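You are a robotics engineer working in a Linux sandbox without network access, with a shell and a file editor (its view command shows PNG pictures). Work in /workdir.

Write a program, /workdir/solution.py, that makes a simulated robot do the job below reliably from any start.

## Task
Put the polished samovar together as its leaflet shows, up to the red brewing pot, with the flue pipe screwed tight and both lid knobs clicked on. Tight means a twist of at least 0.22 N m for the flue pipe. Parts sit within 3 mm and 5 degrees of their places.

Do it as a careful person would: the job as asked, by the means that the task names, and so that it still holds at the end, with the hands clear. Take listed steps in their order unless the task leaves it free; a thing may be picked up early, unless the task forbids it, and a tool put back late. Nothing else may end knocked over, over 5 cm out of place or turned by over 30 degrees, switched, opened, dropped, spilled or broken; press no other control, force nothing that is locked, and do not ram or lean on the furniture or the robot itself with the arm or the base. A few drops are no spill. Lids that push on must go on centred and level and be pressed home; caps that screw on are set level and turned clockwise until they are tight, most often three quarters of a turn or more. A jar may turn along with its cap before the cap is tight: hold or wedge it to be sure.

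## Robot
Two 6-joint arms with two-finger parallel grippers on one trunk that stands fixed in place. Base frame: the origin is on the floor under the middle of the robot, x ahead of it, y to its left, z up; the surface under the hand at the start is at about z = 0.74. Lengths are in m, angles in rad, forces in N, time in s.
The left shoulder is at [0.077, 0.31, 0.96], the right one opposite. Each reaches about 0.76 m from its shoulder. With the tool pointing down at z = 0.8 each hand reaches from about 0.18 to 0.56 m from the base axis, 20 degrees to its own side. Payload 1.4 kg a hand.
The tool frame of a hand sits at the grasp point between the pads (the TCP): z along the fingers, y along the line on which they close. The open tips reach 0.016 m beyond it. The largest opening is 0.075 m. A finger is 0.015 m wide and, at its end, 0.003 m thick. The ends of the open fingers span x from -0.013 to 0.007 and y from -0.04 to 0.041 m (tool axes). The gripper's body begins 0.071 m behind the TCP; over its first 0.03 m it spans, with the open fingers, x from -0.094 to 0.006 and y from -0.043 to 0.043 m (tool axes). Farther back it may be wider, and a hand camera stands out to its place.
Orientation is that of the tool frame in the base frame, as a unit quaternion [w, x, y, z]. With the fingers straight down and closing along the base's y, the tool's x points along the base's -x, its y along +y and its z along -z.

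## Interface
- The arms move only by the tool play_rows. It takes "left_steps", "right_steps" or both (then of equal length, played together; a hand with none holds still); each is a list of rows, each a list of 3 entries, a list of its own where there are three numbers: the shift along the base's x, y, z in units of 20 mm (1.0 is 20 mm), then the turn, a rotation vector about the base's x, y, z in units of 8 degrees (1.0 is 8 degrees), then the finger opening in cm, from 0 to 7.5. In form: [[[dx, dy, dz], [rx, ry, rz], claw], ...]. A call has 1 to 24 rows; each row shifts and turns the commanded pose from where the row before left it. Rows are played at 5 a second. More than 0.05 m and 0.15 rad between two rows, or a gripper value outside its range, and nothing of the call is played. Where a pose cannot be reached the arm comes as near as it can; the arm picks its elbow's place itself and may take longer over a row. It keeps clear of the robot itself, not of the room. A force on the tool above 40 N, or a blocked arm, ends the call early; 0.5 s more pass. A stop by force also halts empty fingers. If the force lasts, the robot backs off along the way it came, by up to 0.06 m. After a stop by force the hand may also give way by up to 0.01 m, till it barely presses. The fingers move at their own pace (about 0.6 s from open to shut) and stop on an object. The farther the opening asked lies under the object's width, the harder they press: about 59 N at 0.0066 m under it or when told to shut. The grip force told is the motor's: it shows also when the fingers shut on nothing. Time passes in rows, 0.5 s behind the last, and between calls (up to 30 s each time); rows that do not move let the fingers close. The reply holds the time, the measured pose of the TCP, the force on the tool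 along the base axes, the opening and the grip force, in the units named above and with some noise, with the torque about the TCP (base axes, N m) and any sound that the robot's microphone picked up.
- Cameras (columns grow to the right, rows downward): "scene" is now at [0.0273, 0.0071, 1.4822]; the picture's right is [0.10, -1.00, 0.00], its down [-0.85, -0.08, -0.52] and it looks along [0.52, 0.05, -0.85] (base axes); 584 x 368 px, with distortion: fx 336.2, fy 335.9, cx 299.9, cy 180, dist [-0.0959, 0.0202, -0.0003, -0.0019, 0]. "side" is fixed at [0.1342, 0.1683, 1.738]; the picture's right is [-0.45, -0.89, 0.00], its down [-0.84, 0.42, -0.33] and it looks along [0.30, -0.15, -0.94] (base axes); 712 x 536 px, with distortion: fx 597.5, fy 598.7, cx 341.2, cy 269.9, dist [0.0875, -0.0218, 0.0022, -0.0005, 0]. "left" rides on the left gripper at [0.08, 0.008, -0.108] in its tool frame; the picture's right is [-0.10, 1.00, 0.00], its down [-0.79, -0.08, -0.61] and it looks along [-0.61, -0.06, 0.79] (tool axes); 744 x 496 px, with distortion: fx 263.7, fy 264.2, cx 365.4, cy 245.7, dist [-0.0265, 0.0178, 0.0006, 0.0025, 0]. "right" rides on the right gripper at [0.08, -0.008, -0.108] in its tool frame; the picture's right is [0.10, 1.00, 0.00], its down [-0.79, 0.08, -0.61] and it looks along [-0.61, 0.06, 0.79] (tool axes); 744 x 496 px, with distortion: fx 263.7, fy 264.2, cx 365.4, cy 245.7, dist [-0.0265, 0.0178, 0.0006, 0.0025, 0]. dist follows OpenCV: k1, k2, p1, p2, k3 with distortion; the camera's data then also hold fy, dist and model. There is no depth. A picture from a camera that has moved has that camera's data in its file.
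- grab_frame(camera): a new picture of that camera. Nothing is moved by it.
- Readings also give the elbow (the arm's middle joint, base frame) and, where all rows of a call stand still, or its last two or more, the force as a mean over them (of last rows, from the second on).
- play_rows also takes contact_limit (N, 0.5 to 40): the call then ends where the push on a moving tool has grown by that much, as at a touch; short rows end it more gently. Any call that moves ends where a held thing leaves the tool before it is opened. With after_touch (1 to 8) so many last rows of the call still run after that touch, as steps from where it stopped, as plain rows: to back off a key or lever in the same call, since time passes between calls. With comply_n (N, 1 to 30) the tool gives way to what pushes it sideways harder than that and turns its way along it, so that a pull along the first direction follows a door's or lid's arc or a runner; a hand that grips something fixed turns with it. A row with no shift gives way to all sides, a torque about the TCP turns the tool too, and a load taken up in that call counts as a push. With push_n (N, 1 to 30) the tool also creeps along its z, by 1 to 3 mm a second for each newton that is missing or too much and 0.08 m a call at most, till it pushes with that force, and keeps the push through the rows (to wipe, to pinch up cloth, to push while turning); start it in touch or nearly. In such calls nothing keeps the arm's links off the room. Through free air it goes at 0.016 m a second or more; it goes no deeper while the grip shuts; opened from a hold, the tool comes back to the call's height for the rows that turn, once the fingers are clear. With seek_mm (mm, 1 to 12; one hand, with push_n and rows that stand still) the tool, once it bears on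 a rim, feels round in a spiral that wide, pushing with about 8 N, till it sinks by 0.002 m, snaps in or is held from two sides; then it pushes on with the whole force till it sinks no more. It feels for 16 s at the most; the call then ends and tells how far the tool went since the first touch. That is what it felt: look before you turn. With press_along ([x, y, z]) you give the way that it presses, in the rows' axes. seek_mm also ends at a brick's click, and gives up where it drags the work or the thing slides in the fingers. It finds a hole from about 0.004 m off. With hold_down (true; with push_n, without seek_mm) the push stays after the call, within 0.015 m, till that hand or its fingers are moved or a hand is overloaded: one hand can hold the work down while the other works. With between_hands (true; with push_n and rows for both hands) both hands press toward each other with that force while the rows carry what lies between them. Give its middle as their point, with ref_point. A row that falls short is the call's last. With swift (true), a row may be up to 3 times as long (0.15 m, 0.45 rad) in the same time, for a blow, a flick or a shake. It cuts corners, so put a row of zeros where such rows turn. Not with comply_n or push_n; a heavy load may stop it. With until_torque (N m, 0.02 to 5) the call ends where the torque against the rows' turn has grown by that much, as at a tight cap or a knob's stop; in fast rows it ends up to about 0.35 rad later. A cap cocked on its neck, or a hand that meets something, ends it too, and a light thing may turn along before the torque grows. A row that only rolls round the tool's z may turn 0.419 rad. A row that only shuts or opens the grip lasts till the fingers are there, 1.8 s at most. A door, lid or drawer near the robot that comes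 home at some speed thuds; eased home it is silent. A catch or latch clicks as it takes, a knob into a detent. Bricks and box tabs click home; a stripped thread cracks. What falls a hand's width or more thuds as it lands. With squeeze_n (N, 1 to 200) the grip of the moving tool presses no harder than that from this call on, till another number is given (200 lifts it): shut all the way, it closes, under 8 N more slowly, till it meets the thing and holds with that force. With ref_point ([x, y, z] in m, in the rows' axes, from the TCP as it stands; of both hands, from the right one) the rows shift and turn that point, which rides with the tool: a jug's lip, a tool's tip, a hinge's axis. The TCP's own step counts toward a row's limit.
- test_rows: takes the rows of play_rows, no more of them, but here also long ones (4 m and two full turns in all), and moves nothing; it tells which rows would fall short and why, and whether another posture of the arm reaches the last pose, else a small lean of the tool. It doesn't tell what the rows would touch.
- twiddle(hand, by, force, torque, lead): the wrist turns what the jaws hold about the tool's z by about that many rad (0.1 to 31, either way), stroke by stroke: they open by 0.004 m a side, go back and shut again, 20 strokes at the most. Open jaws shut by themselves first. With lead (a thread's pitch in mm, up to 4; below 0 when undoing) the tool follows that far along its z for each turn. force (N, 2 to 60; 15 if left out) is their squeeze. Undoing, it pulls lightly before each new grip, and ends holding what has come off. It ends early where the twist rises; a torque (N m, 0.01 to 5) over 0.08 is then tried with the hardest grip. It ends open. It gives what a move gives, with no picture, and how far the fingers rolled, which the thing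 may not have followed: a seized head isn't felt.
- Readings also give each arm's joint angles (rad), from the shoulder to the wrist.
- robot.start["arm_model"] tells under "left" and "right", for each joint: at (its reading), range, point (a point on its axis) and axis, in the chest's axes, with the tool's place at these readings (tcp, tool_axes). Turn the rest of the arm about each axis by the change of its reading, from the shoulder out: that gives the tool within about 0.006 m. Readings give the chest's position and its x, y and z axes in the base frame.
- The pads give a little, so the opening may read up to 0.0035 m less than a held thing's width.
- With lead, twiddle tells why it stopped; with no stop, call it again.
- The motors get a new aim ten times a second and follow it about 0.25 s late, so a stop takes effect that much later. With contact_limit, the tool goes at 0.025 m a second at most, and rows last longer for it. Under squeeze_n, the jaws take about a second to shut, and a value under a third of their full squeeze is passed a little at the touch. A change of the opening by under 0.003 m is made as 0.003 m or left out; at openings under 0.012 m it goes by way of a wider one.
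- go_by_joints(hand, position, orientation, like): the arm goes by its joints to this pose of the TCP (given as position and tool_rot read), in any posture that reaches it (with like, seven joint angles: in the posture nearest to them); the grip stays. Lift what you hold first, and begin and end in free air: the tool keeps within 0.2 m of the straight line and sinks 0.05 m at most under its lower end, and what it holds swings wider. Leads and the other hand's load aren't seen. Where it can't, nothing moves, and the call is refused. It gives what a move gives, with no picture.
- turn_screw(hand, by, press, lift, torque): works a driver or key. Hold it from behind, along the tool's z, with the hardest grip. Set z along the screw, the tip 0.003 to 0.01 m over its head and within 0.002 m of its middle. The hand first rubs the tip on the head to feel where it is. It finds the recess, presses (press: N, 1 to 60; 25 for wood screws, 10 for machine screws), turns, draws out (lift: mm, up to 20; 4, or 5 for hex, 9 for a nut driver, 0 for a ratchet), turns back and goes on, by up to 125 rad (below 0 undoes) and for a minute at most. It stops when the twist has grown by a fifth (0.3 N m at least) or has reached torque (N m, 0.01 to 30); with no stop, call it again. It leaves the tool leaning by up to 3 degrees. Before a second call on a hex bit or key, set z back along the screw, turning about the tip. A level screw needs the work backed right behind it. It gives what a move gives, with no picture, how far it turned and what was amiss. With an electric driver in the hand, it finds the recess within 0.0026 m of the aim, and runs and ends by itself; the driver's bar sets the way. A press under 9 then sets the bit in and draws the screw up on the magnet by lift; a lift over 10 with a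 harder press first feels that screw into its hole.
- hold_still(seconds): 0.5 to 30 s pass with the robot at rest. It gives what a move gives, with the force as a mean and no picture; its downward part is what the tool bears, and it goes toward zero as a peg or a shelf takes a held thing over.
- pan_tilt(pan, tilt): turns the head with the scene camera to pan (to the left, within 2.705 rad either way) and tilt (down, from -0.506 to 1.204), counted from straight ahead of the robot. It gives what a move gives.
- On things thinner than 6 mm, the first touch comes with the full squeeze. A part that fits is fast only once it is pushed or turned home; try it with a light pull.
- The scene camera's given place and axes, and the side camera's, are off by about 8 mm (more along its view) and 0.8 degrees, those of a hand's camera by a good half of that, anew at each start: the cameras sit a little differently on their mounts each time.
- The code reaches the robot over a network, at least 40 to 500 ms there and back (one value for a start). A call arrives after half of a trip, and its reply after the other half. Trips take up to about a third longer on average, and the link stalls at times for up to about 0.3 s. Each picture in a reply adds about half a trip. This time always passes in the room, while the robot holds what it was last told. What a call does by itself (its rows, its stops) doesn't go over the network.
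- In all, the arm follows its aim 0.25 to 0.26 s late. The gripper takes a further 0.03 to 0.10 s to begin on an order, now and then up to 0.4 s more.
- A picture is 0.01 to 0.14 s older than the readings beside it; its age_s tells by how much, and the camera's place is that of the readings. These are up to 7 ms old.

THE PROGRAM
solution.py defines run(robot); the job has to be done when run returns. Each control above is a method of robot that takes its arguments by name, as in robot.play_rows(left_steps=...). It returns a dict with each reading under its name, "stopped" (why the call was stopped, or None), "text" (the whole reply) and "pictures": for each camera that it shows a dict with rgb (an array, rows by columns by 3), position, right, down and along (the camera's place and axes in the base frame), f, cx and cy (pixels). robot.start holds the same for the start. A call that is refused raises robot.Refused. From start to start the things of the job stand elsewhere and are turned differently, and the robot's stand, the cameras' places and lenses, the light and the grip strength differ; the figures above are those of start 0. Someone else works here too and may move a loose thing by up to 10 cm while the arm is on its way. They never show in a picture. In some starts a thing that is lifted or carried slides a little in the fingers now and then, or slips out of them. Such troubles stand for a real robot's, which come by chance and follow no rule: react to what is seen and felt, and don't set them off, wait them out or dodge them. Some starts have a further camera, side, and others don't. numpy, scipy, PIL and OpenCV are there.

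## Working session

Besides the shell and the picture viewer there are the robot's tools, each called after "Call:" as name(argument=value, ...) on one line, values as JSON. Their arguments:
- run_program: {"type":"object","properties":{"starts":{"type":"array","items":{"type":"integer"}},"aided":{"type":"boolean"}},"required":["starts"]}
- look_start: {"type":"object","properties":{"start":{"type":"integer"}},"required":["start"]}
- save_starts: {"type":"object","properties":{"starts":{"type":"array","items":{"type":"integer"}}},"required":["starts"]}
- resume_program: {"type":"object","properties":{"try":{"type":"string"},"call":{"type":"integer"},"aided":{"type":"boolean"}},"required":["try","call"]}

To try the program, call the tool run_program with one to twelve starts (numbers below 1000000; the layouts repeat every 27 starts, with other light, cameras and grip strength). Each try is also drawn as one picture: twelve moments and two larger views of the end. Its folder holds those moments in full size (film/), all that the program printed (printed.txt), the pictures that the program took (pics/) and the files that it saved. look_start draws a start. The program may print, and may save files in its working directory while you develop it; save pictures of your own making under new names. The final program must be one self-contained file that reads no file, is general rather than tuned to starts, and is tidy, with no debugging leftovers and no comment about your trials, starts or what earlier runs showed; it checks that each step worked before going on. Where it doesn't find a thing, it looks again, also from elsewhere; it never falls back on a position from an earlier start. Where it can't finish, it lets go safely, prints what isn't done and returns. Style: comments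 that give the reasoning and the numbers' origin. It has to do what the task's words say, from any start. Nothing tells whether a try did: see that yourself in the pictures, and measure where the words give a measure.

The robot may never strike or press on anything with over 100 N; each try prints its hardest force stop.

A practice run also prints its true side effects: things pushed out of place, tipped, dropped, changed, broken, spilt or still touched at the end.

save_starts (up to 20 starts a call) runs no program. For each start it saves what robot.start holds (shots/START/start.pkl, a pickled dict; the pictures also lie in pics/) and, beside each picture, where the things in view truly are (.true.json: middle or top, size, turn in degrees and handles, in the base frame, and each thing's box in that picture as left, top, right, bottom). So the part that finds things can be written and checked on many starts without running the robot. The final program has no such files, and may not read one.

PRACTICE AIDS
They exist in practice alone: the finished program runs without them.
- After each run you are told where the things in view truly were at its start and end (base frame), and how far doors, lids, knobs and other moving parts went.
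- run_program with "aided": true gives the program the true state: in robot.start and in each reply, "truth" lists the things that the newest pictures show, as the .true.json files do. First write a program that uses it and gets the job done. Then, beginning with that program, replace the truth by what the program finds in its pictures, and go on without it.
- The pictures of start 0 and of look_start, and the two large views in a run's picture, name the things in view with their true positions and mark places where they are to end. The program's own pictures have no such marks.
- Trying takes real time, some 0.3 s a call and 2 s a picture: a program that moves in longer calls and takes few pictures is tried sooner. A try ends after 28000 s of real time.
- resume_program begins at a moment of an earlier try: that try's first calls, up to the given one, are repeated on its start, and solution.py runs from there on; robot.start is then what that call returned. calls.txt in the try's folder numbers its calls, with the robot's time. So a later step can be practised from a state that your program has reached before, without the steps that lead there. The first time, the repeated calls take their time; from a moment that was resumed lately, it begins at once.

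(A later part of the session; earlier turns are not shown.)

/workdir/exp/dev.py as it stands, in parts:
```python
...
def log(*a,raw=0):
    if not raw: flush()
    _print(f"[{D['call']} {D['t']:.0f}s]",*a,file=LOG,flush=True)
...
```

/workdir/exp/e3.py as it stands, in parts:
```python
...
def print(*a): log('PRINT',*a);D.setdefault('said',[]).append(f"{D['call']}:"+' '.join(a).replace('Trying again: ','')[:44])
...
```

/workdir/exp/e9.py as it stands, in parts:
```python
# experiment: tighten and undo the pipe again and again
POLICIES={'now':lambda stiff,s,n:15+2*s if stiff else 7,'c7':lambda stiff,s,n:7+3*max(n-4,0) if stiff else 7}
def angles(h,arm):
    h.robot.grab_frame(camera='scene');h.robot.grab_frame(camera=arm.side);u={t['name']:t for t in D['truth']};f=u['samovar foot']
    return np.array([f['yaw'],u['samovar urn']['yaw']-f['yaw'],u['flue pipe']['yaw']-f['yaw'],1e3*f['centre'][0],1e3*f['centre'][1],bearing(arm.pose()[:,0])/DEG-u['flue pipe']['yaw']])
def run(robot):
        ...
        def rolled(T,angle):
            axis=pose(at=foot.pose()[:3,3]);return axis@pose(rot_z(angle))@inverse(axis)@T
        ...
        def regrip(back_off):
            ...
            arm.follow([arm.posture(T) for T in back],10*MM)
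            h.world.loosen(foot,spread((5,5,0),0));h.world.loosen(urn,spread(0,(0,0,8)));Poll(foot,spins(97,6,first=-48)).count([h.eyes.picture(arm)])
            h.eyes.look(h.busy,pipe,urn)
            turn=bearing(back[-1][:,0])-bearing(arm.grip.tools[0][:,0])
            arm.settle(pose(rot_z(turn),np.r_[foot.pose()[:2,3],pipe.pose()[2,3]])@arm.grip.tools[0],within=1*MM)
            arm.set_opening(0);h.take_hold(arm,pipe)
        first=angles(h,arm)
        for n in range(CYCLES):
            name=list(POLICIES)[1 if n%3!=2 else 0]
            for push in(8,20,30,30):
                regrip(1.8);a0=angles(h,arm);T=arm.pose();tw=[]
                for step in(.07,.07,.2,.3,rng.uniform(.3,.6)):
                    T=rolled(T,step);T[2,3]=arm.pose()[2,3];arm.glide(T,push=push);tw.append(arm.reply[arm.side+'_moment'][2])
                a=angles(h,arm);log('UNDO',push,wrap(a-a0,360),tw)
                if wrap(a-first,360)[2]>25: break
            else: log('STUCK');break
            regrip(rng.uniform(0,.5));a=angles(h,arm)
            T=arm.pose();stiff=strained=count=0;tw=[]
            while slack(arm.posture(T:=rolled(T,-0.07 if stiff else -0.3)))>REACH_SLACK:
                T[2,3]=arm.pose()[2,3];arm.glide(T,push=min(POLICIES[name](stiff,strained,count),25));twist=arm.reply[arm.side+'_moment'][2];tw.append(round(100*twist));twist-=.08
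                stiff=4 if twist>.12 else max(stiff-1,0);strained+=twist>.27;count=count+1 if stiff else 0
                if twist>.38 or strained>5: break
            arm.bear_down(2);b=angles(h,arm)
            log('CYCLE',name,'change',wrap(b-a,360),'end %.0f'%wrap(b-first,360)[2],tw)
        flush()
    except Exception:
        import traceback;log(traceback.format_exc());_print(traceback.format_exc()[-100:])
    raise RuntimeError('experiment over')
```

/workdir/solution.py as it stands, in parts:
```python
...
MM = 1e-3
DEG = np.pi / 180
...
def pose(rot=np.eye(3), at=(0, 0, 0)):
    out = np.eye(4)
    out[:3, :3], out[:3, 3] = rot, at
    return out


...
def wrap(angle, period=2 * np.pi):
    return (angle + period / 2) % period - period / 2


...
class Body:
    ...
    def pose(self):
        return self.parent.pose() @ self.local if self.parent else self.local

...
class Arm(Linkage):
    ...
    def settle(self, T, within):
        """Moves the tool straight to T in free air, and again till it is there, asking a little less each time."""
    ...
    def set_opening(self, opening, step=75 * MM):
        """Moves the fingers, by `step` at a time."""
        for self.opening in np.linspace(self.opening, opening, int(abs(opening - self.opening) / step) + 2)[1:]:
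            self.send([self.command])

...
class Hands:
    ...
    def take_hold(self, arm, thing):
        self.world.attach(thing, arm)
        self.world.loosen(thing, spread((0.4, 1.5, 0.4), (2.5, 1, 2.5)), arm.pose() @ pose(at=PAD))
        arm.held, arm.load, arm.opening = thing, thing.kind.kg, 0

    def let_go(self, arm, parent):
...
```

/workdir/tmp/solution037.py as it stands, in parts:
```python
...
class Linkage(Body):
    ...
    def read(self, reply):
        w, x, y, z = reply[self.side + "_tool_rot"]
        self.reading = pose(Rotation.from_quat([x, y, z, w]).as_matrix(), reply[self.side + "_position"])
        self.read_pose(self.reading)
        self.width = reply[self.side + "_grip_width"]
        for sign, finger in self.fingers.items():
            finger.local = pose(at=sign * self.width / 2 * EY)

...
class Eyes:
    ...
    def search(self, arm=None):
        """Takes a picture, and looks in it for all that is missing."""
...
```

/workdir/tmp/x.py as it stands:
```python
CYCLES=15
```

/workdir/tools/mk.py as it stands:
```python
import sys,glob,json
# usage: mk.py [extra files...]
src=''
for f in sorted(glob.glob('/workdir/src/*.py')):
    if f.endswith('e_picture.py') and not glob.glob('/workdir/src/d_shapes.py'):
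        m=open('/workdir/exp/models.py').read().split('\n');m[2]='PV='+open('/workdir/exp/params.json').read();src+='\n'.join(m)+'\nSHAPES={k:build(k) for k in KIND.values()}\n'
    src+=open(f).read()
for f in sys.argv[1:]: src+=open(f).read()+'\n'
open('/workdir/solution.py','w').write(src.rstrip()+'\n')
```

```bash
cd /workdir && python - <<'E'
import re,glob
for s in (4,97,105,115,124,101):
    L=open(f'runs/041_start{s}/log.txt').read().split('\n')
    for i,l in enumerate(L):
        m=re.search(r'CYCLE (\S+) change \[(.*?)\]',l)
        if m and abs(float(m[2].split()[1]))>3:
            print(s,l[:150]);j=i
            while 'opening 0.0' not in L[j]: j-=1
            for k in range(j,i): print('    ',L[k][:130])
E
```

```text
4 [768 1023s] CYCLE c7 change [-26.   18.  -74.    1.  -11.  -45.7] end -17 [6, 9, 24, 32, 4, 11, 9, 7, 8, 10, 9, 37, 35, 49]
     [749 1006s]   opening 0.0 width 33.5 56.8
     [752 1008s]   glide l err [-0.7  0.8 -1.5] z 796.4 [-1.3, 0.0, 5.3] 0.06 
     [753 1010s]   glide l err [-0.8  0.9 -0.3] z 796.1 [-3.7, 4.1, 3.4] 0.09 
     [754 1011s]   glide l err [-1.1  0.9 -0.2] z 795.8 [-3.3, 3.6, 4.1] 0.24 
     [755 1012s]   glide l err [-0.7  1.5  0.2] z 796.1 [-5.0, 5.3, 2.4] 0.32 
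     [756 1012s]   glide l err [ 4.5  3.7 -0.7] z 795.4 [-2.8, 3.8, 0.7] 0.04 
     [757 1014s]   glide l err [ 2.7  2.8 -0.5] z 794.8 [-4.5, 7.1, 3.1] 0.11 
     [758 1014s]   glide l err [3.8 2.6 0.6] z 795.4 [3.7, -0.2, 5.9] 0.09 
     [759 1015s]   glide l err [ 3.   2.6 -1.6] z 793.8 [-1.6, 2.4, 7.1] 0.07 
     [760 1017s]   glide l err [2.9 3.  0.5] z 794.3 [-1.4, 4.3, 4.8] 0.08 
     [761 1018s]   glide l err [3.  2.9 0.6] z 794.9 [2.2, 0.8, 5.7] 0.1 
     [762 1019s]   glide l err [ 5.7 -1.9  0.1] z 795.0 [5.7, -4.4, 6.6] 0.09 
     [763 1020s]   glide l err [  4.8 -13.8  -0.1] z 794.9 [5.4, -6.8, 6.5] 0.37 
     [764 1021s]   glide l err [  2.1 -17.3   0.4] z 795.0 [6.7, -6.3, 5.8] 0.35 
     [765 1022s]   glide l err [  0.1 -18.6   0. ] z 794.8 [1.1, -2.4, 4.4] 0.49 
     [766 1023s]   bear 2 z 794.7 [-1.1, 3.0, -0.3]
97 [498 748s] CYCLE c7 change [ -4.   17.  -92.   -2.   -2.  -28.8] end -23 [7, 9, 6, 9, 9, 9, 21, 31, 54]
     [484 736s]   opening 0.0 width 33.4 50.0
     [487 738s]   glide l err [-1.   1.  -1.9] z 796.5 [-0.5, 1.3, 5.0] 0.07 
     [488 739s]   glide l err [-0.6  0.9 -0.4] z 796.1 [-1.5, 1.5, 5.8] 0.09 
     [489 740s]   glide l err [-0.5  0.6  0.1] z 796.1 [1.8, -0.8, 7.9] 0.06 
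     [490 742s]   glide l err [ 2.3 -2.9 -2.3] z 793.8 [-1.1, 1.3, 4.1] 0.09 
     [491 743s]   glide l err [ 2.6 -4.7  0.4] z 794.3 [3.1, -3.7, 7.2] 0.09 
     [492 744s]   glide l err [ 1.4 -5.7  0.4] z 794.6 [1.2, -1.6, 5.3] 0.09 
     [493 745s]   glide l err [ 0.6 -7.9  0.1] z 794.7 [2.7, -3.9, 5.8] 0.21 
     [494 746s]   glide l err [ 0.2 -7.8 -0.5] z 794.1 [1.1, -2.0, 9.3] 0.31 
     [495 747s]   glide l err [ 0.7 -7.2  0.1] z 794.2 [4.0, -6.3, 6.4] 0.54 
     [496 748s]   bear 2 z 793.9 [0.8, -0.6, 2.1]
105 [489 724s] CYCLE c7 change [ -4.   11.  -63.   -2.    2.  -27.5] end -1 [8, 6, 12, 7, 23, 33, 43, 56]
     [476 714s]   opening 0.0 width 32.8 52.8
     [479 716s]   glide l err [-0.3  0.9 -1.3] z 796.8 [-2.6, 1.8, 3.6] 0.08 
     [480 717s]   glide l err [ 0.3  0.3 -0.2] z 796.6 [-2.0, 2.0, 2.7] 0.06 
     [481 718s]   glide l err [ 1.5  2.1 -1.8] z 794.8 [-0.6, 3.6, 2.1] 0.12 
     [482 719s]   glide l err [ 2.7  0.9 -0.2] z 794.6 [-1.5, 1.8, 4.0] 0.07 
     [483 721s]   glide l err [ 3.  -0.7  0.2] z 794.8 [0.8, 1.0, 5.8] 0.23 
     [484 722s]   glide l err [ 2.4 -1.3 -0. ] z 794.7 [1.5, 0.0, 7.4] 0.33 
     [485 722s]   glide l err [ 2.6 -0.7  0.4] z 795.1 [2.4, -1.5, 6.2] 0.43 
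     [486 723s]   glide l err [ 2.3 -1.7 -0.1] z 795.0 [3.3, -1.3, 6.6] 0.56 
     [487 724s]   bear 2 z 795.3 [-1.2, -0.2, 0.4]
115 [542 837s] CYCLE c7 change [ -4.    4.  -55.    0.    3.  -23.7] end -1 [6, 5, 12, 19, 48]
     [532 829s]   opening 0.0 width 33.0 57.4
     [535 831s]   glide l err [ 0.5  0.8 -1. ] z 797.0 [-4.1, 2.5, 3.1] 0.06 
     [536 832s]   glide l err [ 0.2 -0.1  0.2] z 797.1 [-1.9, 0.6, 5.3] 0.05 
     [537 833s]   glide l err [-1.6  3.7 -0.7] z 796.4 [-1.2, 1.4, 4.8] 0.12 
     [538 834s]   glide l err [-2.6  3.2 -0.2] z 796.2 [-1.9, 1.4, 5.0] 0.19 
     [539 836s]   glide l err [-1.   2.2 -0.3] z 795.9 [-3.5, 3.0, 2.9] 0.48 
     [540 837s]   bear 2 z 796.2 [1.4, -0.8, 2.4]
124 [1017 1345s] CYCLE c7 change [-10.   15.  -65.    3.    2.  -11.4] end 0 [2, 8, 11, 9, 32, 51]
     [1006 1336s]   opening 0.0 width 32.6 50.1
     [1009 1338s]   glide l err [-0.3  0.9 -1. ] z 797.3 [-2.1, 1.9, 4.6] 0.02 
     [1010 1339s]   glide l err [-0.4  0.8 -0.2] z 797.1 [-3.4, 2.8, 4.1] 0.08 
     [1011 1340s]   glide l err [-0.7  0.9 -0.3] z 796.8 [-4.4, 5.2, 3.6] 0.11 
     [1012 1342s]   glide l err [ 3.3  3.3 -1.7] z 795.1 [3.2, 0.4, 4.8] 0.09 
     [1013 1343s]   glide l err [ 3.8  2.4 -0.1] z 795.0 [0.4, 2.6, 6.3] 0.32 
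     [1014 1344s]   glide l err [ 3.6  2.3 -0.2] z 794.8 [-2.4, 3.7, 5.4] 0.51 
     [1015 1345s]   bear 2 z 795.5 [-1.6, 2.6, -1.0]
101 [880 1325s] CYCLE now change [ -6.    7.  -64.    0.    0.  -58.3] end -2 [4, 8, 20, 28, 11, 7, 10, 11, 7, 18, 22, 2, 52]
     [862 1305s]   opening 0.0 width 32.6 59.2
     [865 1308s]   glide l err [-0.2  1.  -1.3] z 797.1 [-3.3, 1.5, 5.0] 0.04 
     [866 1309s]   glide l err [-0.2  0.5 -0.2] z 796.9 [-1.5, 0.2, 5.3] 0.08 
     [867 1310s]   glide l err [-0.4  0.3 -0.1] z 796.8 [-1.3, 1.3, 5.0] 0.2 
     [868 1312s]   glide l err [-0.3  0.9 -1.5] z 795.3 [-3.0, 1.3, 13.2] 0.28 
     [869 1313s]   glide l err [ 1.8 -0.  -1.9] z 793.4 [-1.0, 0.9, 12.5] 0.11 
     [870 1314s]   glide l err [ 3.  -1.3  0.5] z 793.9 [2.1, -1.4, 13.3] 0.07 
     [871 1315s]   glide l err [ 2.4 -1.4 -0.7] z 793.2 [-1.1, 1.9, 12.5] 0.1 
     [872 1316s]   glide l err [ 2.  -0.8 -0.3] z 792.9 [-1.1, 1.4, 13.5] 0.11 
     [873 1318s]   glide l err [ 1.6 -2.1  1.6] z 794.5 [2.3, -1.9, 4.6] 0.07 
     [874 1319s]   glide l err [ 1.3 -1.7  0.3] z 794.8 [3.4, -4.3, 6.2] 0.18 
     [875 1320s]   glide l err [ 1.5 -3.1 -0.1] z 794.6 [2.4, -2.7, 5.8] 0.22 
     [876 1322s]   glide l err [ 0.3 -4.8 -1.4] z 793.1 [4.8, -3.9, 13.4] 0.02 
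     [877 1323s]   glide l err [ 0.5 -5.9 -0.2] z 792.8 [0.4, 0.1, 11.5] 0.52 
     [878 1325s]   bear 2 z 794.5 [1.9, -1.7, 1.6]
```

```bash
cd /workdir && python - <<'E'
import re,glob,numpy as np,collections
for s in (4,6,78,97,101,105,108,115,124):
    L=open(f'runs/041_start{s}/log.txt').read().split('\n');out=[]
    for i,l in enumerate(L):
        m=re.search(r'CYCLE (\S+) change \[(.*?)\]',l)
        if m:
            j=i
            while 'opening 0.0' not in L[j]: j-=1
            out.append('%s:%d'%(L[j].split()[5],round(float(m[2].split()[5]))))
    print(s,*out)
E
grep -n "dw" exp/dev.py | cut -c180-420
```

```text
4 33.1:-9 32.8:1 32.6:-4 32.9:1 33.3:-13 33.1:-3 33.1:-7 32.8:-3 33.3:-13 33.5:-46
6 33.0:1 32.8:-4 33.0:0 32.5:1 33.0:0 32.8:-3 33.0:1 33.0:-9 33.0:17
78 33.2:2 32.9:0 33.2:-10 32.9:-1 33.2:-12 33.2:-3 33.2:6 32.5:0 32.5:-3 32.9:-5 32.5:2 33.2:-17 33.2:-12 33.2:-9 33.2:-15
97 33.4:-29
101 33.0:-1 33.2:-16 33.2:-14 33.2:-15 32.8:-4 32.6:2 32.6:-2 33.2:-14 33.0:0 33.0:2 32.6:0 32.6:-58 33.2:-14 32.6:1 33.2:-16
105 32.8:-28 33.3:-16 33.3:-15 33.0:-6 32.8:2 32.6:1 33.1:-1 32.6:-2 32.6:-2 33.3:-14 33.3:-13 32.5:-2 32.9:-6 32.6:0 33.3:-15
108 33.1:2 33.1:-1 32.4:-2 33.1:0 33.1:-13 33.1:0 33.1:0 32.4:-1 33.1:-10 33.1:0 32.8:-5 33.1:0 33.1:-1 32.8:-5 32.8:4
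115 33.0:-24 33.0:2 32.5:-1 32.8:21
124 32.6:0 33.3:-16 33.0:1 33.0:0 33.0:-6 32.6:0 32.6:0 32.6:-2 33.3:-13 33.3:-10 32.6:0 33.3:-4 33.3:-1 32.6:-11 33.0:21
 'learn' in k else '','dw %.1f'%((a.width-a.grip.width)*1e3) if a.held and abs(a.width-a.grip.width+.001)>.002 else '')
```

```bash
cd /workdir && python - <<'E'
s=open('exp/e9.py').read()
s=s.replace("POLICIES={'now':lambda stiff,s,n:15+2*s if stiff else 7,'c7':lambda stiff,s,n:7+3*max(n-4,0) if stiff else 7}","POLICIES=['fine','flat']")
s=s.replace("name=list(POLICIES)[1 if n%3!=2 else 0]","name=POLICIES[n%2]")
s=s.replace("""            regrip(rng.uniform(0,.5));a=angles(h,arm)
""","""            regrip(rng.uniform(0,.5))
            if name=='flat':
                T0=arm.pose();W=[arm.width]
                def again(by):
                    h.let_go(arm,foot);arm.settle(rolled(T0,by),within=1*MM);arm.set_opening(0);h.take_hold(arm,pipe)
                for by in(-10,-20): again(by*DEG);W.append(arm.width)
                ph=np.angle(-np.sum(np.array(W)*np.exp(2j*np.pi*np.arange(3)/3)))%(2*np.pi)/12
                again(-ph);log('FLAT',np.array(W)*1e3,ph/DEG,arm.width*1e3)
            a=angles(h,arm);W=[round(arm.width*1e4)-320]
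""")
s=s.replace("rolled(T,-0.07 if stiff else -0.3)","rolled(T,-0.07)")
s=s.replace("push=min(POLICIES[name](stiff,strained,count),25))","push=15+2*strained if stiff else 7);W.append(round(arm.width*1e4)-320)")
s=s.replace("wrap(b-first,360)[2],tw)","wrap(b-first,360)[2],tw);log('WIDTHS',*W)")
s=s.replace("rng.uniform(.3,.6)","rng.uniform(.15,.4)").replace("[2]>25: break","[2]>20: break")
open('exp/e10.py','w').write(s)
E
echo "CYCLES=16" > tmp/x.py && python tools/mk.py exp/dev.py exp/e3.py exp/e10.py tmp/x.py && python -c "import ast;ast.parse(open('solution.py').read())"
```

```text
(no output)
```

Call:
run_program(starts=[4,6,78,97,101,105,108,115,124,110,113,116], aided=true)

```text
start 4: the program crashed; ended at 1556 s after 1338 calls; force stops 0; side effects: sv flue is still touched; picture: runs/042_start4/film.png
truly, at the start (base frame, m): samovar foot middle [0.453, -0.009, 0.776], turned -92.0 degrees; vent ring middle [0.312, -0.005, 0.752], turned 21.0 degrees; samovar urn middle [0.45, 0.284, 0.796], turned -156.0 degrees; tap key middle [0.555, 0.013, 0.767], turned -128.0 degrees; samovar handle middle [0.565, -0.223, 0.757], turned -93.0 degrees; samovar handle middle [0.562, -0.283, 0.757], turned -93.0 degrees; samovar lid middle [0.427, -0.156, 0.753], turned -80.0 degrees; samovar crown middle [0.295, -0.094, 0.754], turned 77.0 degrees; red brewing pot middle [0.268, -0.258, 0.769], turned 138.0 degrees; brewing pot lid middle [0.477, -0.323, 0.754], turned -145.0 degrees; flue pipe middle [0.442, 0.105, 0.757], turned 3.0 degrees; lid knob middle [0.281, 0.181, 0.749], turned -43.0 degrees; lid knob middle [0.606, -0.053, 0.749], turned -31.0 degrees; polishing holder middle [0.565, -0.222, 0.753], turned -93.0 degrees
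truly, at the end (base frame, m): samovar foot middle [0.339, 0.025, 0.776], turned -106.0 degrees; vent ring middle [0.339, 0.025, 0.782], turned 25.0 degrees; samovar urn middle [0.321, 0.002, 0.843], turned -38.0 degrees; tap key middle [0.555, 0.013, 0.767], turned -128.0 degrees; samovar handle middle [0.565, -0.223, 0.757], turned -93.0 degrees; samovar handle middle [0.562, -0.283, 0.757], turned -93.0 degrees; samovar lid middle [0.427, -0.156, 0.753], turned -80.0 degrees; samovar crown middle [0.295, -0.094, 0.754], turned 77.0 degrees; red brewing pot middle [0.268, -0.258, 0.769], turned 138.0 degrees; brewing pot lid middle [0.477, -0.397, 0.754], turned -145.0 degrees; flue pipe middle [0.339, 0.025, 0.866], turned 59.0 degrees; lid knob middle [0.281, 0.181, 0.749], turned -43.0 degrees; lid knob middle [0.606, -0.053, 0.749], turned -31.0 degrees; polishing holder middle [0.565, -0.222, 0.753], turned -93.0 degrees; samovar leaflet middle [0.772, -0.049, 0.873], turned -85.0 degrees
Traceback (most recent call last):
  File "solution.py", line 2794, in run
    raise RuntimeError('experiment over')
RuntimeError: experiment over

start 6: the program crashed; ended at 1480 s after 914 calls; force stops 0; side effects: sv flue is still touched; picture: runs/042_start6/film.png
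truly, at the start (base frame, m): samovar foot middle [0.448, 0.219, 0.776], turned 81.0 degrees; vent ring middle [0.587, 0.187, 0.752], turned -126.0 degrees; samovar urn middle [0.439, 0.539, 0.796], turned -174.0 degrees; tap key middle [0.563, -0.18, 0.767], turned -175.0 degrees; samovar handle middle [0.59, -0.017, 0.757], turned -91.0 degrees; samovar handle middle [0.589, -0.077, 0.757], turned -91.0 degrees; samovar lid middle [0.467, 0.064, 0.753], turned -92.0 degrees; samovar crown middle [0.346, -0.002, 0.754], turned 85.0 degrees; red brewing pot middle [0.442, -0.123, 0.769], turned -120.0 degrees; brewing pot lid middle [0.694, -0.109, 0.754], turned -134.0 degrees; flue pipe middle [0.611, 0.367, 0.757], turned -140.0 degrees; lid knob middle [0.374, 0.099, 0.749], turned -141.0 degrees; lid knob middle [0.437, 0.325, 0.749], turned 109.0 degrees; large gear middle [0.365, 0.805, 0.764], turned -90.0 degrees; gear cover middle [0.475, 0.77, 0.754], turned -90.0 degrees
truly, at the end (base frame, m): samovar foot middle [0.342, 0.034, 0.776], turned 100.0 degrees; vent ring middle [0.343, 0.034, 0.782], turned -124.0 degrees; samovar urn middle [0.338, 0.006, 0.843], turned -9.0 degrees; tap key middle [0.563, -0.18, 0.767], turned -175.0 degrees; samovar handle middle [0.59, -0.017, 0.757], turned -91.0 degrees; samovar handle middle [0.589, -0.077, 0.757], turned -91.0 degrees; samovar lid middle [0.345, 0.382, 0.753], turned -60.0 degrees; samovar crown middle [0.331, -0.151, 0.754], turned 56.0 degrees; red brewing pot middle [0.442, -0.123, 0.769], turned -120.0 degrees; brewing pot lid middle [0.694, -0.109, 0.754], turned -134.0 degrees; flue pipe middle [0.342, 0.034, 0.866], turned 145.0 degrees; lid knob middle [0.325, 0.178, 0.749], turned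 -142.0 degrees; lid knob middle [0.437, 0.325, 0.749], turned 109.0 degrees; polishing holder middle [0.59, -0.016, 0.753], turned -91.0 degrees
Traceback (most recent call last):
  File "solution.py", line 2794, in run
    raise RuntimeError('experiment over')
RuntimeError: experiment over

start 78: the program crashed; ended at 919 s after 534 calls; force stops 0; side effects: none; picture: runs/042_start78/film.png
truly, at the start (base frame, m): samovar foot middle [0.476, 0.137, 0.776], turned 166.0 degrees; vent ring middle [0.225, 0.222, 0.752], turned 150.0 degrees; samovar urn middle [0.456, 0.342, 0.796], turned -97.0 degrees; tap key middle [0.442, -0.271, 0.767], turned -178.0 degrees; samovar handle middle [0.511, -0.165, 0.757], turned -93.0 degrees; samovar handle middle [0.509, -0.225, 0.757], turned -93.0 degrees; samovar lid middle [0.393, -0.067, 0.753], turned -87.0 degrees; samovar crown middle [0.24, 0.074, 0.754], turned -60.0 degrees; red brewing pot middle [0.25, -0.17, 0.769], turned 100.0 degrees; brewing pot lid middle [0.386, -0.234, 0.754], turned -174.0 degrees; flue pipe middle [0.308, 0.373, 0.757], turned -94.0 degrees; lid knob middle [0.34, -0.159, 0.749], turned -80.0 degrees; lid knob middle [0.369, 0.152, 0.749], turned -93.0 degrees; polishing holder middle [0.511, -0.164, 0.753], turned -93.0 degrees; samovar leaflet middle [0.675, 0.131, 0.873], turned -92.0 degrees
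truly, at the end (base frame, m): samovar foot middle [0.322, 0.054, 0.776], turned 120.0 degrees; vent ring middle [0.321, 0.054, 0.782], turned -160.0 degrees; samovar urn middle [0.313, 0.027, 0.843], turned -17.0 degrees; tap key middle [0.442, -0.271, 0.767], turned -178.0 degrees; samovar handle middle [0.511, -0.165, 0.757], turned -93.0 degrees; samovar handle middle [0.509, -0.225, 0.757], turned -93.0 degrees; samovar lid middle [0.393, -0.067, 0.753], turned -87.0 degrees; samovar crown middle [0.373, 0.241, 0.754], turned -61.0 degrees; red brewing pot middle [0.222, -0.128, 0.769], turned 101.0 degrees; brewing pot lid middle [0.386, -0.234, 0.754], turned -174.0 degrees; flue pipe middle [0.322, 0.054, 0.866], turned -164.0 degrees; lid knob middle [0.34, -0.159, 0.749], turned -80.0 degrees; lid knob middle [0.369, 0.152, 0.749], turned -93.0 degrees; polishing holder middle [0.511, -0.164, 0.753], turned -93.0 degrees; samovar leaflet middle [0.675, 0.131, 0.873], turned -92.0 degrees
pped in row 4 (left hand): the held thing left the tool; the commanded pose is now the measured one

Traceback (most recent call last):
  File "solution.py", line 2794, in run
    raise RuntimeError('experiment over')
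RuntimeError: experiment over

start 97: the program crashed; ended at 1130 s after 856 calls; force stops 0; side effects: sv flue is still touched; picture: runs/042_start97/film.png
truly, at the start (base frame, m): samovar foot middle [0.449, 0.169, 0.776], turned 51.0 degrees; vent ring middle [0.284, 0.232, 0.752], turned -32.0 degrees; samovar urn middle [0.453, 0.482, 0.796], turned -151.0 degrees; tap key middle [0.532, -0.246, 0.767], turned 180.0 degrees; samovar handle middle [0.555, -0.069, 0.757], turned -90.0 degrees; samovar handle middle [0.555, -0.129, 0.757], turned -90.0 degrees; samovar lid middle [0.435, -0.06, 0.753], turned -90.0 degrees; samovar crown middle [0.29, 0.004, 0.754], turned 148.0 degrees; red brewing pot middle [0.329, -0.202, 0.769], turned 174.0 degrees; brewing pot lid middle [0.477, -0.192, 0.754], turned 21.0 degrees; flue pipe middle [0.602, 0.075, 0.757], turned 90.0 degrees; lid knob middle [0.304, 0.163, 0.749], turned 169.0 degrees; lid knob middle [0.582, 0.181, 0.749], turned 170.0 degrees; polishing holder middle [0.555, -0.068, 0.753], turned -90.0 degrees
truly, at the end (base frame, m): samovar foot middle [0.338, 0.041, 0.776], turned 52.0 degrees; vent ring middle [0.339, 0.04, 0.782], turned 38.0 degrees; samovar urn middle [0.359, 0.018, 0.843], turned 41.0 degrees; tap key middle [0.532, -0.246, 0.767], turned 180.0 degrees; samovar handle middle [0.555, -0.069, 0.757], turned -90.0 degrees; samovar handle middle [0.555, -0.129, 0.757], turned -90.0 degrees; samovar lid middle [0.39, 0.271, 0.753], turned -90.0 degrees; samovar crown middle [0.278, 0.545, 0.754], turned -122.0 degrees; red brewing pot middle [0.329, -0.202, 0.769], turned 174.0 degrees; brewing pot lid middle [0.477, -0.192, 0.754], turned 21.0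 degrees; flue pipe middle [0.338, 0.041, 0.866], turned 152.0 degrees; lid knob middle [0.304, 0.163, 0.749], turned 169.0 degrees; lid knob middle [0.582, 0.181, 0.749], turned 170.0 degrees; polishing holder middle [0.555, -0.068, 0.753], turned -90.0 degrees; samovar leaflet middle [0.776, 0.081, 0.873], turned -95.0 degrees
Traceback (most recent call last):
  File "solution.py", line 2794, in run
    raise RuntimeError('experiment over')
RuntimeError: experiment over

start 101: the program crashed; ended at 1932 s after 1395 calls; force stops 0; side effects: sv flue is still touched; picture: runs/042_start101/film.png
truly, at the start (base frame, m): samovar foot middle [0.49, 0.128, 0.776], turned -88.0 degrees; vent ring middle [0.337, 0.392, 0.752], turned 68.0 degrees; samovar urn middle [0.494, 0.456, 0.796], turned -78.0 degrees; tap key middle [0.522, 0.227, 0.767], turned -152.0 degrees; samovar handle middle [0.61, -0.041, 0.757], turned -84.0 degrees; samovar handle middle [0.616, -0.101, 0.757], turned -84.0 degrees; samovar lid middle [0.49, -0.015, 0.753], turned -90.0 degrees; samovar crown middle [0.361, -0.003, 0.754], turned -120.0 degrees; red brewing pot middle [0.441, -0.165, 0.769], turned 49.0 degrees; brewing pot lid middle [0.604, -0.23, 0.754], turned -96.0 degrees; flue pipe middle [0.667, 0.289, 0.757], turned 166.0 degrees; lid knob middle [0.361, 0.311, 0.749], turned -6.0 degrees; lid knob middle [0.346, 0.173, 0.749], turned -7.0 degrees
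truly, at the end (base frame, m): samovar foot middle [0.352, 0.033, 0.776], turned -62.0 degrees; vent ring middle [0.351, 0.033, 0.782], turned 50.0 degrees; samovar urn middle [0.349, 0.004, 0.843], turned -4.0 degrees; tap key middle [0.522, 0.227, 0.767], turned -152.0 degrees; samovar handle middle [0.61, -0.041, 0.757], turned -84.0 degrees; samovar handle middle [0.616, -0.101, 0.757], turned -84.0 degrees; samovar lid middle [0.49, -0.015, 0.753], turned -90.0 degrees; samovar crown middle [0.321, 0.511, 0.754], turned -60.0 degrees; red brewing pot middle [0.441, -0.165, 0.769], turned 49.0 degrees; brewing pot lid middle [0.604, -0.23, 0.754], turned -96.0 degrees; flue pipe middle [0.352, 0.033, 0.866], turned -57.0 degrees; lid knob middle [0.361, 0.311, 0.749], turned -6.0 degrees; lid knob middle [0.346, 0.173, 0.749], turned -7.0 degrees; polishing holder middle [0.609, -0.041, 0.753], turned -84.0 degrees
Traceback (most recent call last):
  File "solution.py", line 2794, in run
    raise RuntimeError('experiment over')
RuntimeError: experiment over

start 105: the program crashed; ended at 755 s after 503 calls; force stops 0; side effects: none; picture: runs/042_start105/film.png
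truly, at the start (base frame, m): samovar foot middle [0.476, 0.137, 0.776], turned 166.0 degrees; vent ring middle [0.225, 0.222, 0.752], turned 150.0 degrees; samovar urn middle [0.456, 0.342, 0.796], turned -97.0 degrees; tap key middle [0.442, -0.271, 0.767], turned -178.0 degrees; samovar handle middle [0.511, -0.165, 0.757], turned -93.0 degrees; samovar handle middle [0.509, -0.225, 0.757], turned -93.0 degrees; samovar lid middle [0.393, -0.067, 0.753], turned -87.0 degrees; samovar crown middle [0.24, 0.074, 0.754], turned -60.0 degrees; red brewing pot middle [0.25, -0.17, 0.769], turned 100.0 degrees; brewing pot lid middle [0.386, -0.234, 0.754], turned -174.0 degrees; flue pipe middle [0.308, 0.373, 0.757], turned -94.0 degrees; lid knob middle [0.34, -0.159, 0.749], turned -80.0 degrees; lid knob middle [0.369, 0.152, 0.749], turned -93.0 degrees; polishing holder middle [0.511, -0.164, 0.753], turned -93.0 degrees; samovar leaflet middle [0.675, 0.131, 0.873], turned -92.0 degrees
truly, at the end (base frame, m): samovar foot middle [0.335, 0.058, 0.776], turned 131.0 degrees; samovar urn middle [0.315, 0.039, 0.843], turned -44.0 degrees; tap key middle [0.442, -0.271, 0.767], turned -178.0 degrees; samovar handle middle [0.511, -0.165, 0.757], turned -93.0 degrees; samovar handle middle [0.509, -0.225, 0.757], turned -93.0 degrees; samovar lid middle [0.393, -0.067, 0.753], turned -87.0 degrees; samovar crown middle [0.371, 0.241, 0.754], turned -60.0 degrees; red brewing pot middle [0.25, -0.17, 0.769], turned 100.0 degrees; brewing pot lid middle [0.386, -0.234, 0.754], turned -174.0 degrees; flue pipe middle [0.335, 0.058, 0.866], turned -172.0 degrees; lid knob middle [0.34, -0.159, 0.749], turned -80.0 degrees; lid knob middle [0.359, 0.502, 0.749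], turned -33.0 degrees; polishing holder middle [0.511, -0.164, 0.753], turned -93.0 degrees; samovar leaflet middle [0.675, 0.131, 0.873], turned -92.0 degrees
pped in row 2 (left hand): the held thing left the tool; the commanded pose is now the measured one

Traceback (most recent call last):
  File "solution.py", line 2794, in run
    raise RuntimeError('experiment over')
RuntimeError: experiment over

start 108: the program crashed; ended at 1407 s after 882 calls; force stops 0; side effects: none; picture: runs/042_start108/film.png
truly, at the start (base frame, m): samovar foot middle [0.468, 0.079, 0.776], turned -87.0 degrees; vent ring middle [0.314, 0.321, 0.752], turned -174.0 degrees; samovar urn middle [0.468, 0.327, 0.796], turned 89.0 degrees; tap key middle [0.534, -0.236, 0.767], turned -174.0 degrees; samovar handle middle [0.614, -0.128, 0.757], turned -82.0 degrees; samovar handle middle [0.622, -0.187, 0.757], turned -82.0 degrees; samovar lid middle [0.477, -0.068, 0.753], turned -88.0 degrees; samovar crown middle [0.341, 0.108, 0.754], turned 119.0 degrees; red brewing pot middle [0.349, -0.198, 0.769], turned -78.0 degrees; brewing pot lid middle [0.443, -0.225, 0.754], turned -106.0 degrees; flue pipe middle [0.618, 0.058, 0.757], turned -62.0 degrees; lid knob middle [0.603, 0.169, 0.749], turned 15.0 degrees; lid knob middle [0.476, 0.206, 0.749], turned -122.0 degrees; polishing holder middle [0.614, -0.127, 0.753], turned -82.0 degrees
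truly, at the end (base frame, m): samovar foot middle [0.344, 0.022, 0.776], turned -115.0 degrees; vent ring middle [0.343, 0.022, 0.782], turned -67.0 degrees; samovar urn middle [0.323, 0.0, 0.843], turned -41.0 degrees; tap key middle [0.534, -0.236, 0.767], turned -174.0 degrees; samovar handle middle [0.614, -0.128, 0.757], turned -82.0 degrees; samovar handle middle [0.622, -0.187, 0.757], turned -82.0 degrees; samovar lid middle [0.477, -0.068, 0.753], turned -88.0 degrees; samovar crown middle [0.345, 0.186, 0.754], turned 151.0 degrees; red brewing pot middle [0.349, -0.198, 0.769], turned -78.0 degrees; brewing pot lid middle [0.443, -0.225, 0.754], turned -106.0 degrees; flue pipe middle [0.344, 0.022, 0.866], turned -32.0 degrees; lid knob middle [0.603, 0.169, 0.749], turned 15.0 degrees; lid knob middle [0.476, 0.206, 0.749], turned -122.0 degrees; polishing holder middle [0.614, -0.127, 0.753], turned -82.0 degrees; samovar leaflet middle [0.808, 0.094, 0.873], turned -85.0 degrees
pped in row 1 (left hand): the held thing left the tool; the commanded pose is now the measured one

Traceback (most recent call last):
  File "solution.py", line 2794, in run
    raise RuntimeError('experiment over')
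RuntimeError: experiment over

start 115: the program crashed; ended at 1965 s after 1594 calls; force stops 0; side effects: sv flue is still touched; picture: runs/042_start115/film.png
truly, at the start (base frame, m): samovar foot middle [0.498, 0.124, 0.776], turned 86.0 degrees; vent ring middle [0.583, 0.382, 0.752], turned 4.0 degrees; samovar urn middle [0.424, 0.389, 0.796], turned -9.0 degrees; tap key middle [0.296, 0.202, 0.767], turned 127.0 degrees; samovar handle middle [0.579, -0.059, 0.757], turned -92.0 degrees; samovar handle middle [0.577, -0.119, 0.757], turned -92.0 degrees; samovar lid middle [0.44, -0.015, 0.753], turned -90.0 degrees; samovar crown middle [0.321, 0.029, 0.754], turned -126.0 degrees; red brewing pot middle [0.394, -0.137, 0.769], turned 0.0 degrees; brewing pot lid middle [0.283, -0.228, 0.754], turned 140.0 degrees; flue pipe middle [0.61, 0.29, 0.757], turned 74.0 degrees; lid knob middle [0.359, 0.115, 0.749], turned 24.0 degrees; lid knob middle [0.323, -0.044, 0.749], turned -18.0 degrees; polishing holder middle [0.579, -0.059, 0.753], turned -92.0 degrees
truly, at the end (base frame, m): samovar foot middle [0.335, 0.069, 0.776], turned 82.0 degrees; vent ring middle [0.336, 0.07, 0.782], turned -64.0 degrees; samovar urn middle [0.319, 0.046, 0.843], turned -35.0 degrees; tap key middle [0.296, 0.202, 0.767], turned 127.0 degrees; samovar handle middle [0.579, -0.059, 0.757], turned -92.0 degrees; samovar handle middle [0.577, -0.119, 0.757], turned -92.0 degrees; samovar lid middle [0.301, 0.315, 0.753], turned 180.0 degrees; samovar crown middle [0.292, 0.529, 0.754], turned -36.0 degrees; red brewing pot middle [0.394, -0.137, 0.769], turned 0.0 degrees; brewing pot lid middle [0.283, -0.228, 0.754], turned 140.0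 degrees; flue pipe middle [0.335, 0.069, 0.866], turned 92.0 degrees; lid knob middle [0.378, 0.221, 0.749], turned 54.0 degrees; lid knob middle [0.323, -0.044, 0.749], turned -18.0 degrees; polishing holder middle [0.579, -0.059, 0.753], turned -92.0 degrees
Traceback (most recent call last):
  File "solution.py", line 2794, in run
    raise RuntimeError('experiment over')
RuntimeError: experiment over

start 124: the program crashed; ended at 1619 s after 1357 calls; force stops 0; side effects: sv flue is still touched; picture: runs/042_start124/film.png
truly, at the start (base frame, m): samovar foot middle [0.449, 0.169, 0.776], turned 51.0 degrees; vent ring middle [0.284, 0.232, 0.752], turned -32.0 degrees; samovar urn middle [0.453, 0.482, 0.796], turned -151.0 degrees; tap key middle [0.532, -0.246, 0.767], turned 180.0 degrees; samovar handle middle [0.555, -0.069, 0.757], turned -90.0 degrees; samovar handle middle [0.555, -0.129, 0.757], turned -90.0 degrees; samovar lid middle [0.435, -0.06, 0.753], turned -90.0 degrees; samovar crown middle [0.29, 0.004, 0.754], turned 148.0 degrees; red brewing pot middle [0.329, -0.202, 0.769], turned 174.0 degrees; brewing pot lid middle [0.477, -0.192, 0.754], turned 21.0 degrees; flue pipe middle [0.602, 0.075, 0.757], turned 90.0 degrees; lid knob middle [0.304, 0.163, 0.749], turned 169.0 degrees; lid knob middle [0.582, 0.181, 0.749], turned 170.0 degrees; polishing holder middle [0.555, -0.068, 0.753], turned -90.0 degrees
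truly, at the end (base frame, m): samovar foot middle [0.323, 0.03, 0.776], turned 39.0 degrees; vent ring middle [0.322, 0.03, 0.782], turned 20.0 degrees; samovar urn middle [0.323, 0.0, 0.843], turned 1.0 degrees; tap key middle [0.532, -0.246, 0.767], turned 180.0 degrees; samovar handle middle [0.555, -0.069, 0.757], turned -90.0 degrees; samovar handle middle [0.555, -0.129, 0.757], turned -90.0 degrees; samovar lid middle [0.298, 0.522, 0.753], turned 30.0 degrees; samovar crown middle [0.379, 0.304, 0.754], turned -152.0 degrees; red brewing pot middle [0.329, -0.202, 0.769], turned 174.0 degrees; brewing pot lid middle [0.477, -0.192, 0.754], turned 21.0 degrees; flue pipe middle [0.323, 0.03, 0.866], turned 124.0 degrees; lid knob middle [0.304, 0.163, 0.749], turned 169.0 degrees; lid knob middle [0.582, 0.181, 0.749], turned 170.0 degrees; polishing holder middle [0.555, -0.068, 0.753], turned -90.0 degrees
Traceback (most recent call last):
  File "solution.py", line 2794, in run
    raise RuntimeError('experiment over')
RuntimeError: experiment over

start 110: the program crashed; ended at 1351 s after 937 calls; force stops 0; side effects: sv flue is still touched; picture: runs/042_start110/film.png
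truly, at the start (base frame, m): samovar foot middle [0.458, 0.075, 0.776], turned -159.0 degrees; vent ring middle [0.616, 0.136, 0.752], turned 127.0 degrees; samovar urn middle [0.415, 0.338, 0.796], turned -75.0 degrees; tap key middle [0.666, 0.05, 0.767], turned 163.0 degrees; samovar handle middle [0.628, -0.144, 0.757], turned -97.0 degrees; samovar handle middle [0.62, -0.203, 0.757], turned -97.0 degrees; samovar lid middle [0.494, -0.148, 0.753], turned -92.0 degrees; samovar crown middle [0.311, -0.011, 0.754], turned -118.0 degrees; red brewing pot middle [0.344, -0.146, 0.769], turned -59.0 degrees; brewing pot lid middle [0.41, -0.255, 0.754], turned 90.0 degrees; flue pipe middle [0.626, 0.308, 0.757], turned -10.0 degrees; lid knob middle [0.606, 0.035, 0.749], turned -149.0 degrees; lid knob middle [0.336, 0.179, 0.749], turned -113.0 degrees; polishing holder middle [0.628, -0.143, 0.753], turned -97.0 degrees
truly, at the end (base frame, m): samovar foot middle [0.346, 0.031, 0.776], turned -128.0 degrees; vent ring middle [0.347, 0.031, 0.782], turned 133.0 degrees; samovar urn middle [0.342, 0.003, 0.843], turned -9.0 degrees; tap key middle [0.666, 0.05, 0.767], turned 163.0 degrees; samovar handle middle [0.628, -0.144, 0.757], turned -97.0 degrees; samovar handle middle [0.62, -0.203, 0.757], turned -97.0 degrees; samovar lid middle [0.494, -0.148, 0.753], turned -92.0 degrees; samovar crown middle [0.328, 0.458, 0.754], turned 2.0 degrees; red brewing pot middle [0.344, -0.146, 0.769], turned -59.0 degrees; brewing pot lid middle [0.41, -0.255, 0.754], turned 90.0 degrees; flue pipe middle [0.346, 0.031, 0.866], turned -92.0 degrees; lid knob middle [0.606, 0.035, 0.749], turned -149.0 degrees; lid knob middle [0.336, 0.179, 0.749], turned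 -113.0 degrees; polishing holder middle [0.628, -0.143, 0.753], turned -97.0 degrees
Traceback (most recent call last):
  File "solution.py", line 2794, in run
    raise RuntimeError('experiment over')
RuntimeError: experiment over

start 113: the program crashed; ended at 1948 s after 1433 calls; force stops 0; side effects: sv flue is still touched; picture: runs/042_start113/film.png
truly, at the start (base frame, m): samovar foot middle [0.52, 0.092, 0.776], turned 119.0 degrees; vent ring middle [0.32, 0.18, 0.752], turned -90.0 degrees; samovar urn middle [0.51, 0.322, 0.796], turned -173.0 degrees; tap key middle [0.296, -0.103, 0.767], turned 49.0 degrees; samovar handle middle [0.575, -0.14, 0.757], turned -73.0 degrees; samovar handle middle [0.593, -0.197, 0.757], turned -73.0 degrees; samovar lid middle [0.401, -0.135, 0.753], turned -85.0 degrees; samovar crown middle [0.288, 0.008, 0.754], turned 120.0 degrees; red brewing pot middle [0.318, -0.274, 0.769], turned -156.0 degrees; brewing pot lid middle [0.498, -0.288, 0.754], turned 102.0 degrees; flue pipe middle [0.355, 0.113, 0.757], turned 168.0 degrees; lid knob middle [0.258, 0.223, 0.749], turned -98.0 degrees; lid knob middle [0.462, -0.034, 0.749], turned 49.0 degrees; polishing holder middle [0.575, -0.139, 0.753], turned -73.0 degrees
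truly, at the end (base frame, m): samovar foot middle [0.348, 0.022, 0.776], turned 55.0 degrees; vent ring middle [0.348, 0.021, 0.782], turned 172.0 degrees; samovar urn middle [0.328, 0.001, 0.843], turned -44.0 degrees; tap key middle [0.296, -0.103, 0.767], turned 49.0 degrees; samovar handle middle [0.575, -0.14, 0.757], turned -73.0 degrees; samovar handle middle [0.593, -0.197, 0.757], turned -73.0 degrees; samovar lid middle [0.436, -0.191, 0.753], turned -85.0 degrees; samovar crown middle [0.373, 0.404, 0.754], turned 179.0 degrees; red brewing pot middle [0.318, -0.274, 0.769], turned -156.0 degrees; brewing pot lid middle [0.498, -0.288, 0.754], turned 102.0 degrees; flue pipe middle [0.348, 0.022, 0.866], turned 138.0 degrees; lid knob middle [0.258, 0.223, 0.749], turned -98.0 degrees; lid knob middle [0.384, -0.354, 0.749], turned 18.0 degrees; polishing holder middle [0.575, -0.139, 0.753], turned -73.0 degrees; samovar leaflet middle [0.774, -0.009, 0.873], turned -99.0 degrees
Traceback (most recent call last):
  File "solution.py", line 2794, in run
    raise RuntimeError('experiment over')
RuntimeError: experiment over

start 116: the program crashed; ended at 1667 s after 1233 calls; force stops 0; side effects: sv flue is still touched; picture: runs/042_start116/film.png
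truly, at the start (base frame, m): samovar foot middle [0.487, 0.033, 0.776], turned -98.0 degrees; vent ring middle [0.321, 0.168, 0.752], turned -15.0 degrees; samovar urn middle [0.513, 0.348, 0.796], turned 21.0 degrees; tap key middle [0.511, -0.319, 0.767], turned -130.0 degrees; samovar handle middle [0.591, -0.179, 0.757], turned -66.0 degrees; samovar handle middle [0.615, -0.234, 0.757], turned -66.0 degrees; samovar lid middle [0.44, -0.115, 0.753], turned -90.0 degrees; samovar crown middle [0.302, -0.162, 0.754], turned -135.0 degrees; red brewing pot middle [0.297, -0.299, 0.769], turned 170.0 degrees; brewing pot lid middle [0.442, -0.279, 0.754], turned 53.0 degrees; flue pipe middle [0.321, 0.307, 0.757], turned -67.0 degrees; lid knob middle [0.556, 0.192, 0.749], turned -125.0 degrees; lid knob middle [0.466, 0.158, 0.749], turned -24.0 degrees; gear cover middle [0.425, 0.62, 0.754], turned -90.0 degrees; large gear middle [0.315, 0.655, 0.764], turned -90.0 degrees; paddle beater middle [0.555, 0.55, 0.809], turned -90.0 degrees
truly, at the end (base frame, m): samovar foot middle [0.342, 0.028, 0.776], turned -107.0 degrees; vent ring middle [0.342, 0.029, 0.782], turned -43.0 degrees; samovar urn middle [0.326, 0.004, 0.843], turned -34.0 degrees; tap key middle [0.511, -0.319, 0.767], turned -130.0 degrees; samovar handle middle [0.591, -0.179, 0.757], turned -66.0 degrees; samovar handle middle [0.615, -0.234, 0.757], turned -66.0 degrees; samovar lid middle [0.44, -0.115, 0.753], turned -90.0 degrees; samovar crown middle [0.302, -0.162, 0.754], turned -135.0 degrees; red brewing pot middle [0.297, -0.299, 0.769], turned 170.0 degrees; brewing pot lid middle [0.442, -0.279, 0.754], turned 53.0 degrees; flue pipe middle [0.342, 0.028, 0.866],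 turned -118.0 degrees; lid knob middle [0.656, 0.187, 0.749], turned -125.0 degrees; lid knob middle [0.466, 0.158, 0.749], turned -24.0 degrees; polishing holder middle [0.591, -0.179, 0.753], turned -66.0 degrees; samovar leaflet middle [0.789, 0.021, 0.873], turned -95.0 degrees
Traceback (most recent call last):
  File "solution.py", line 2794, in run
    raise RuntimeError('experiment over')
RuntimeError: experiment over
```

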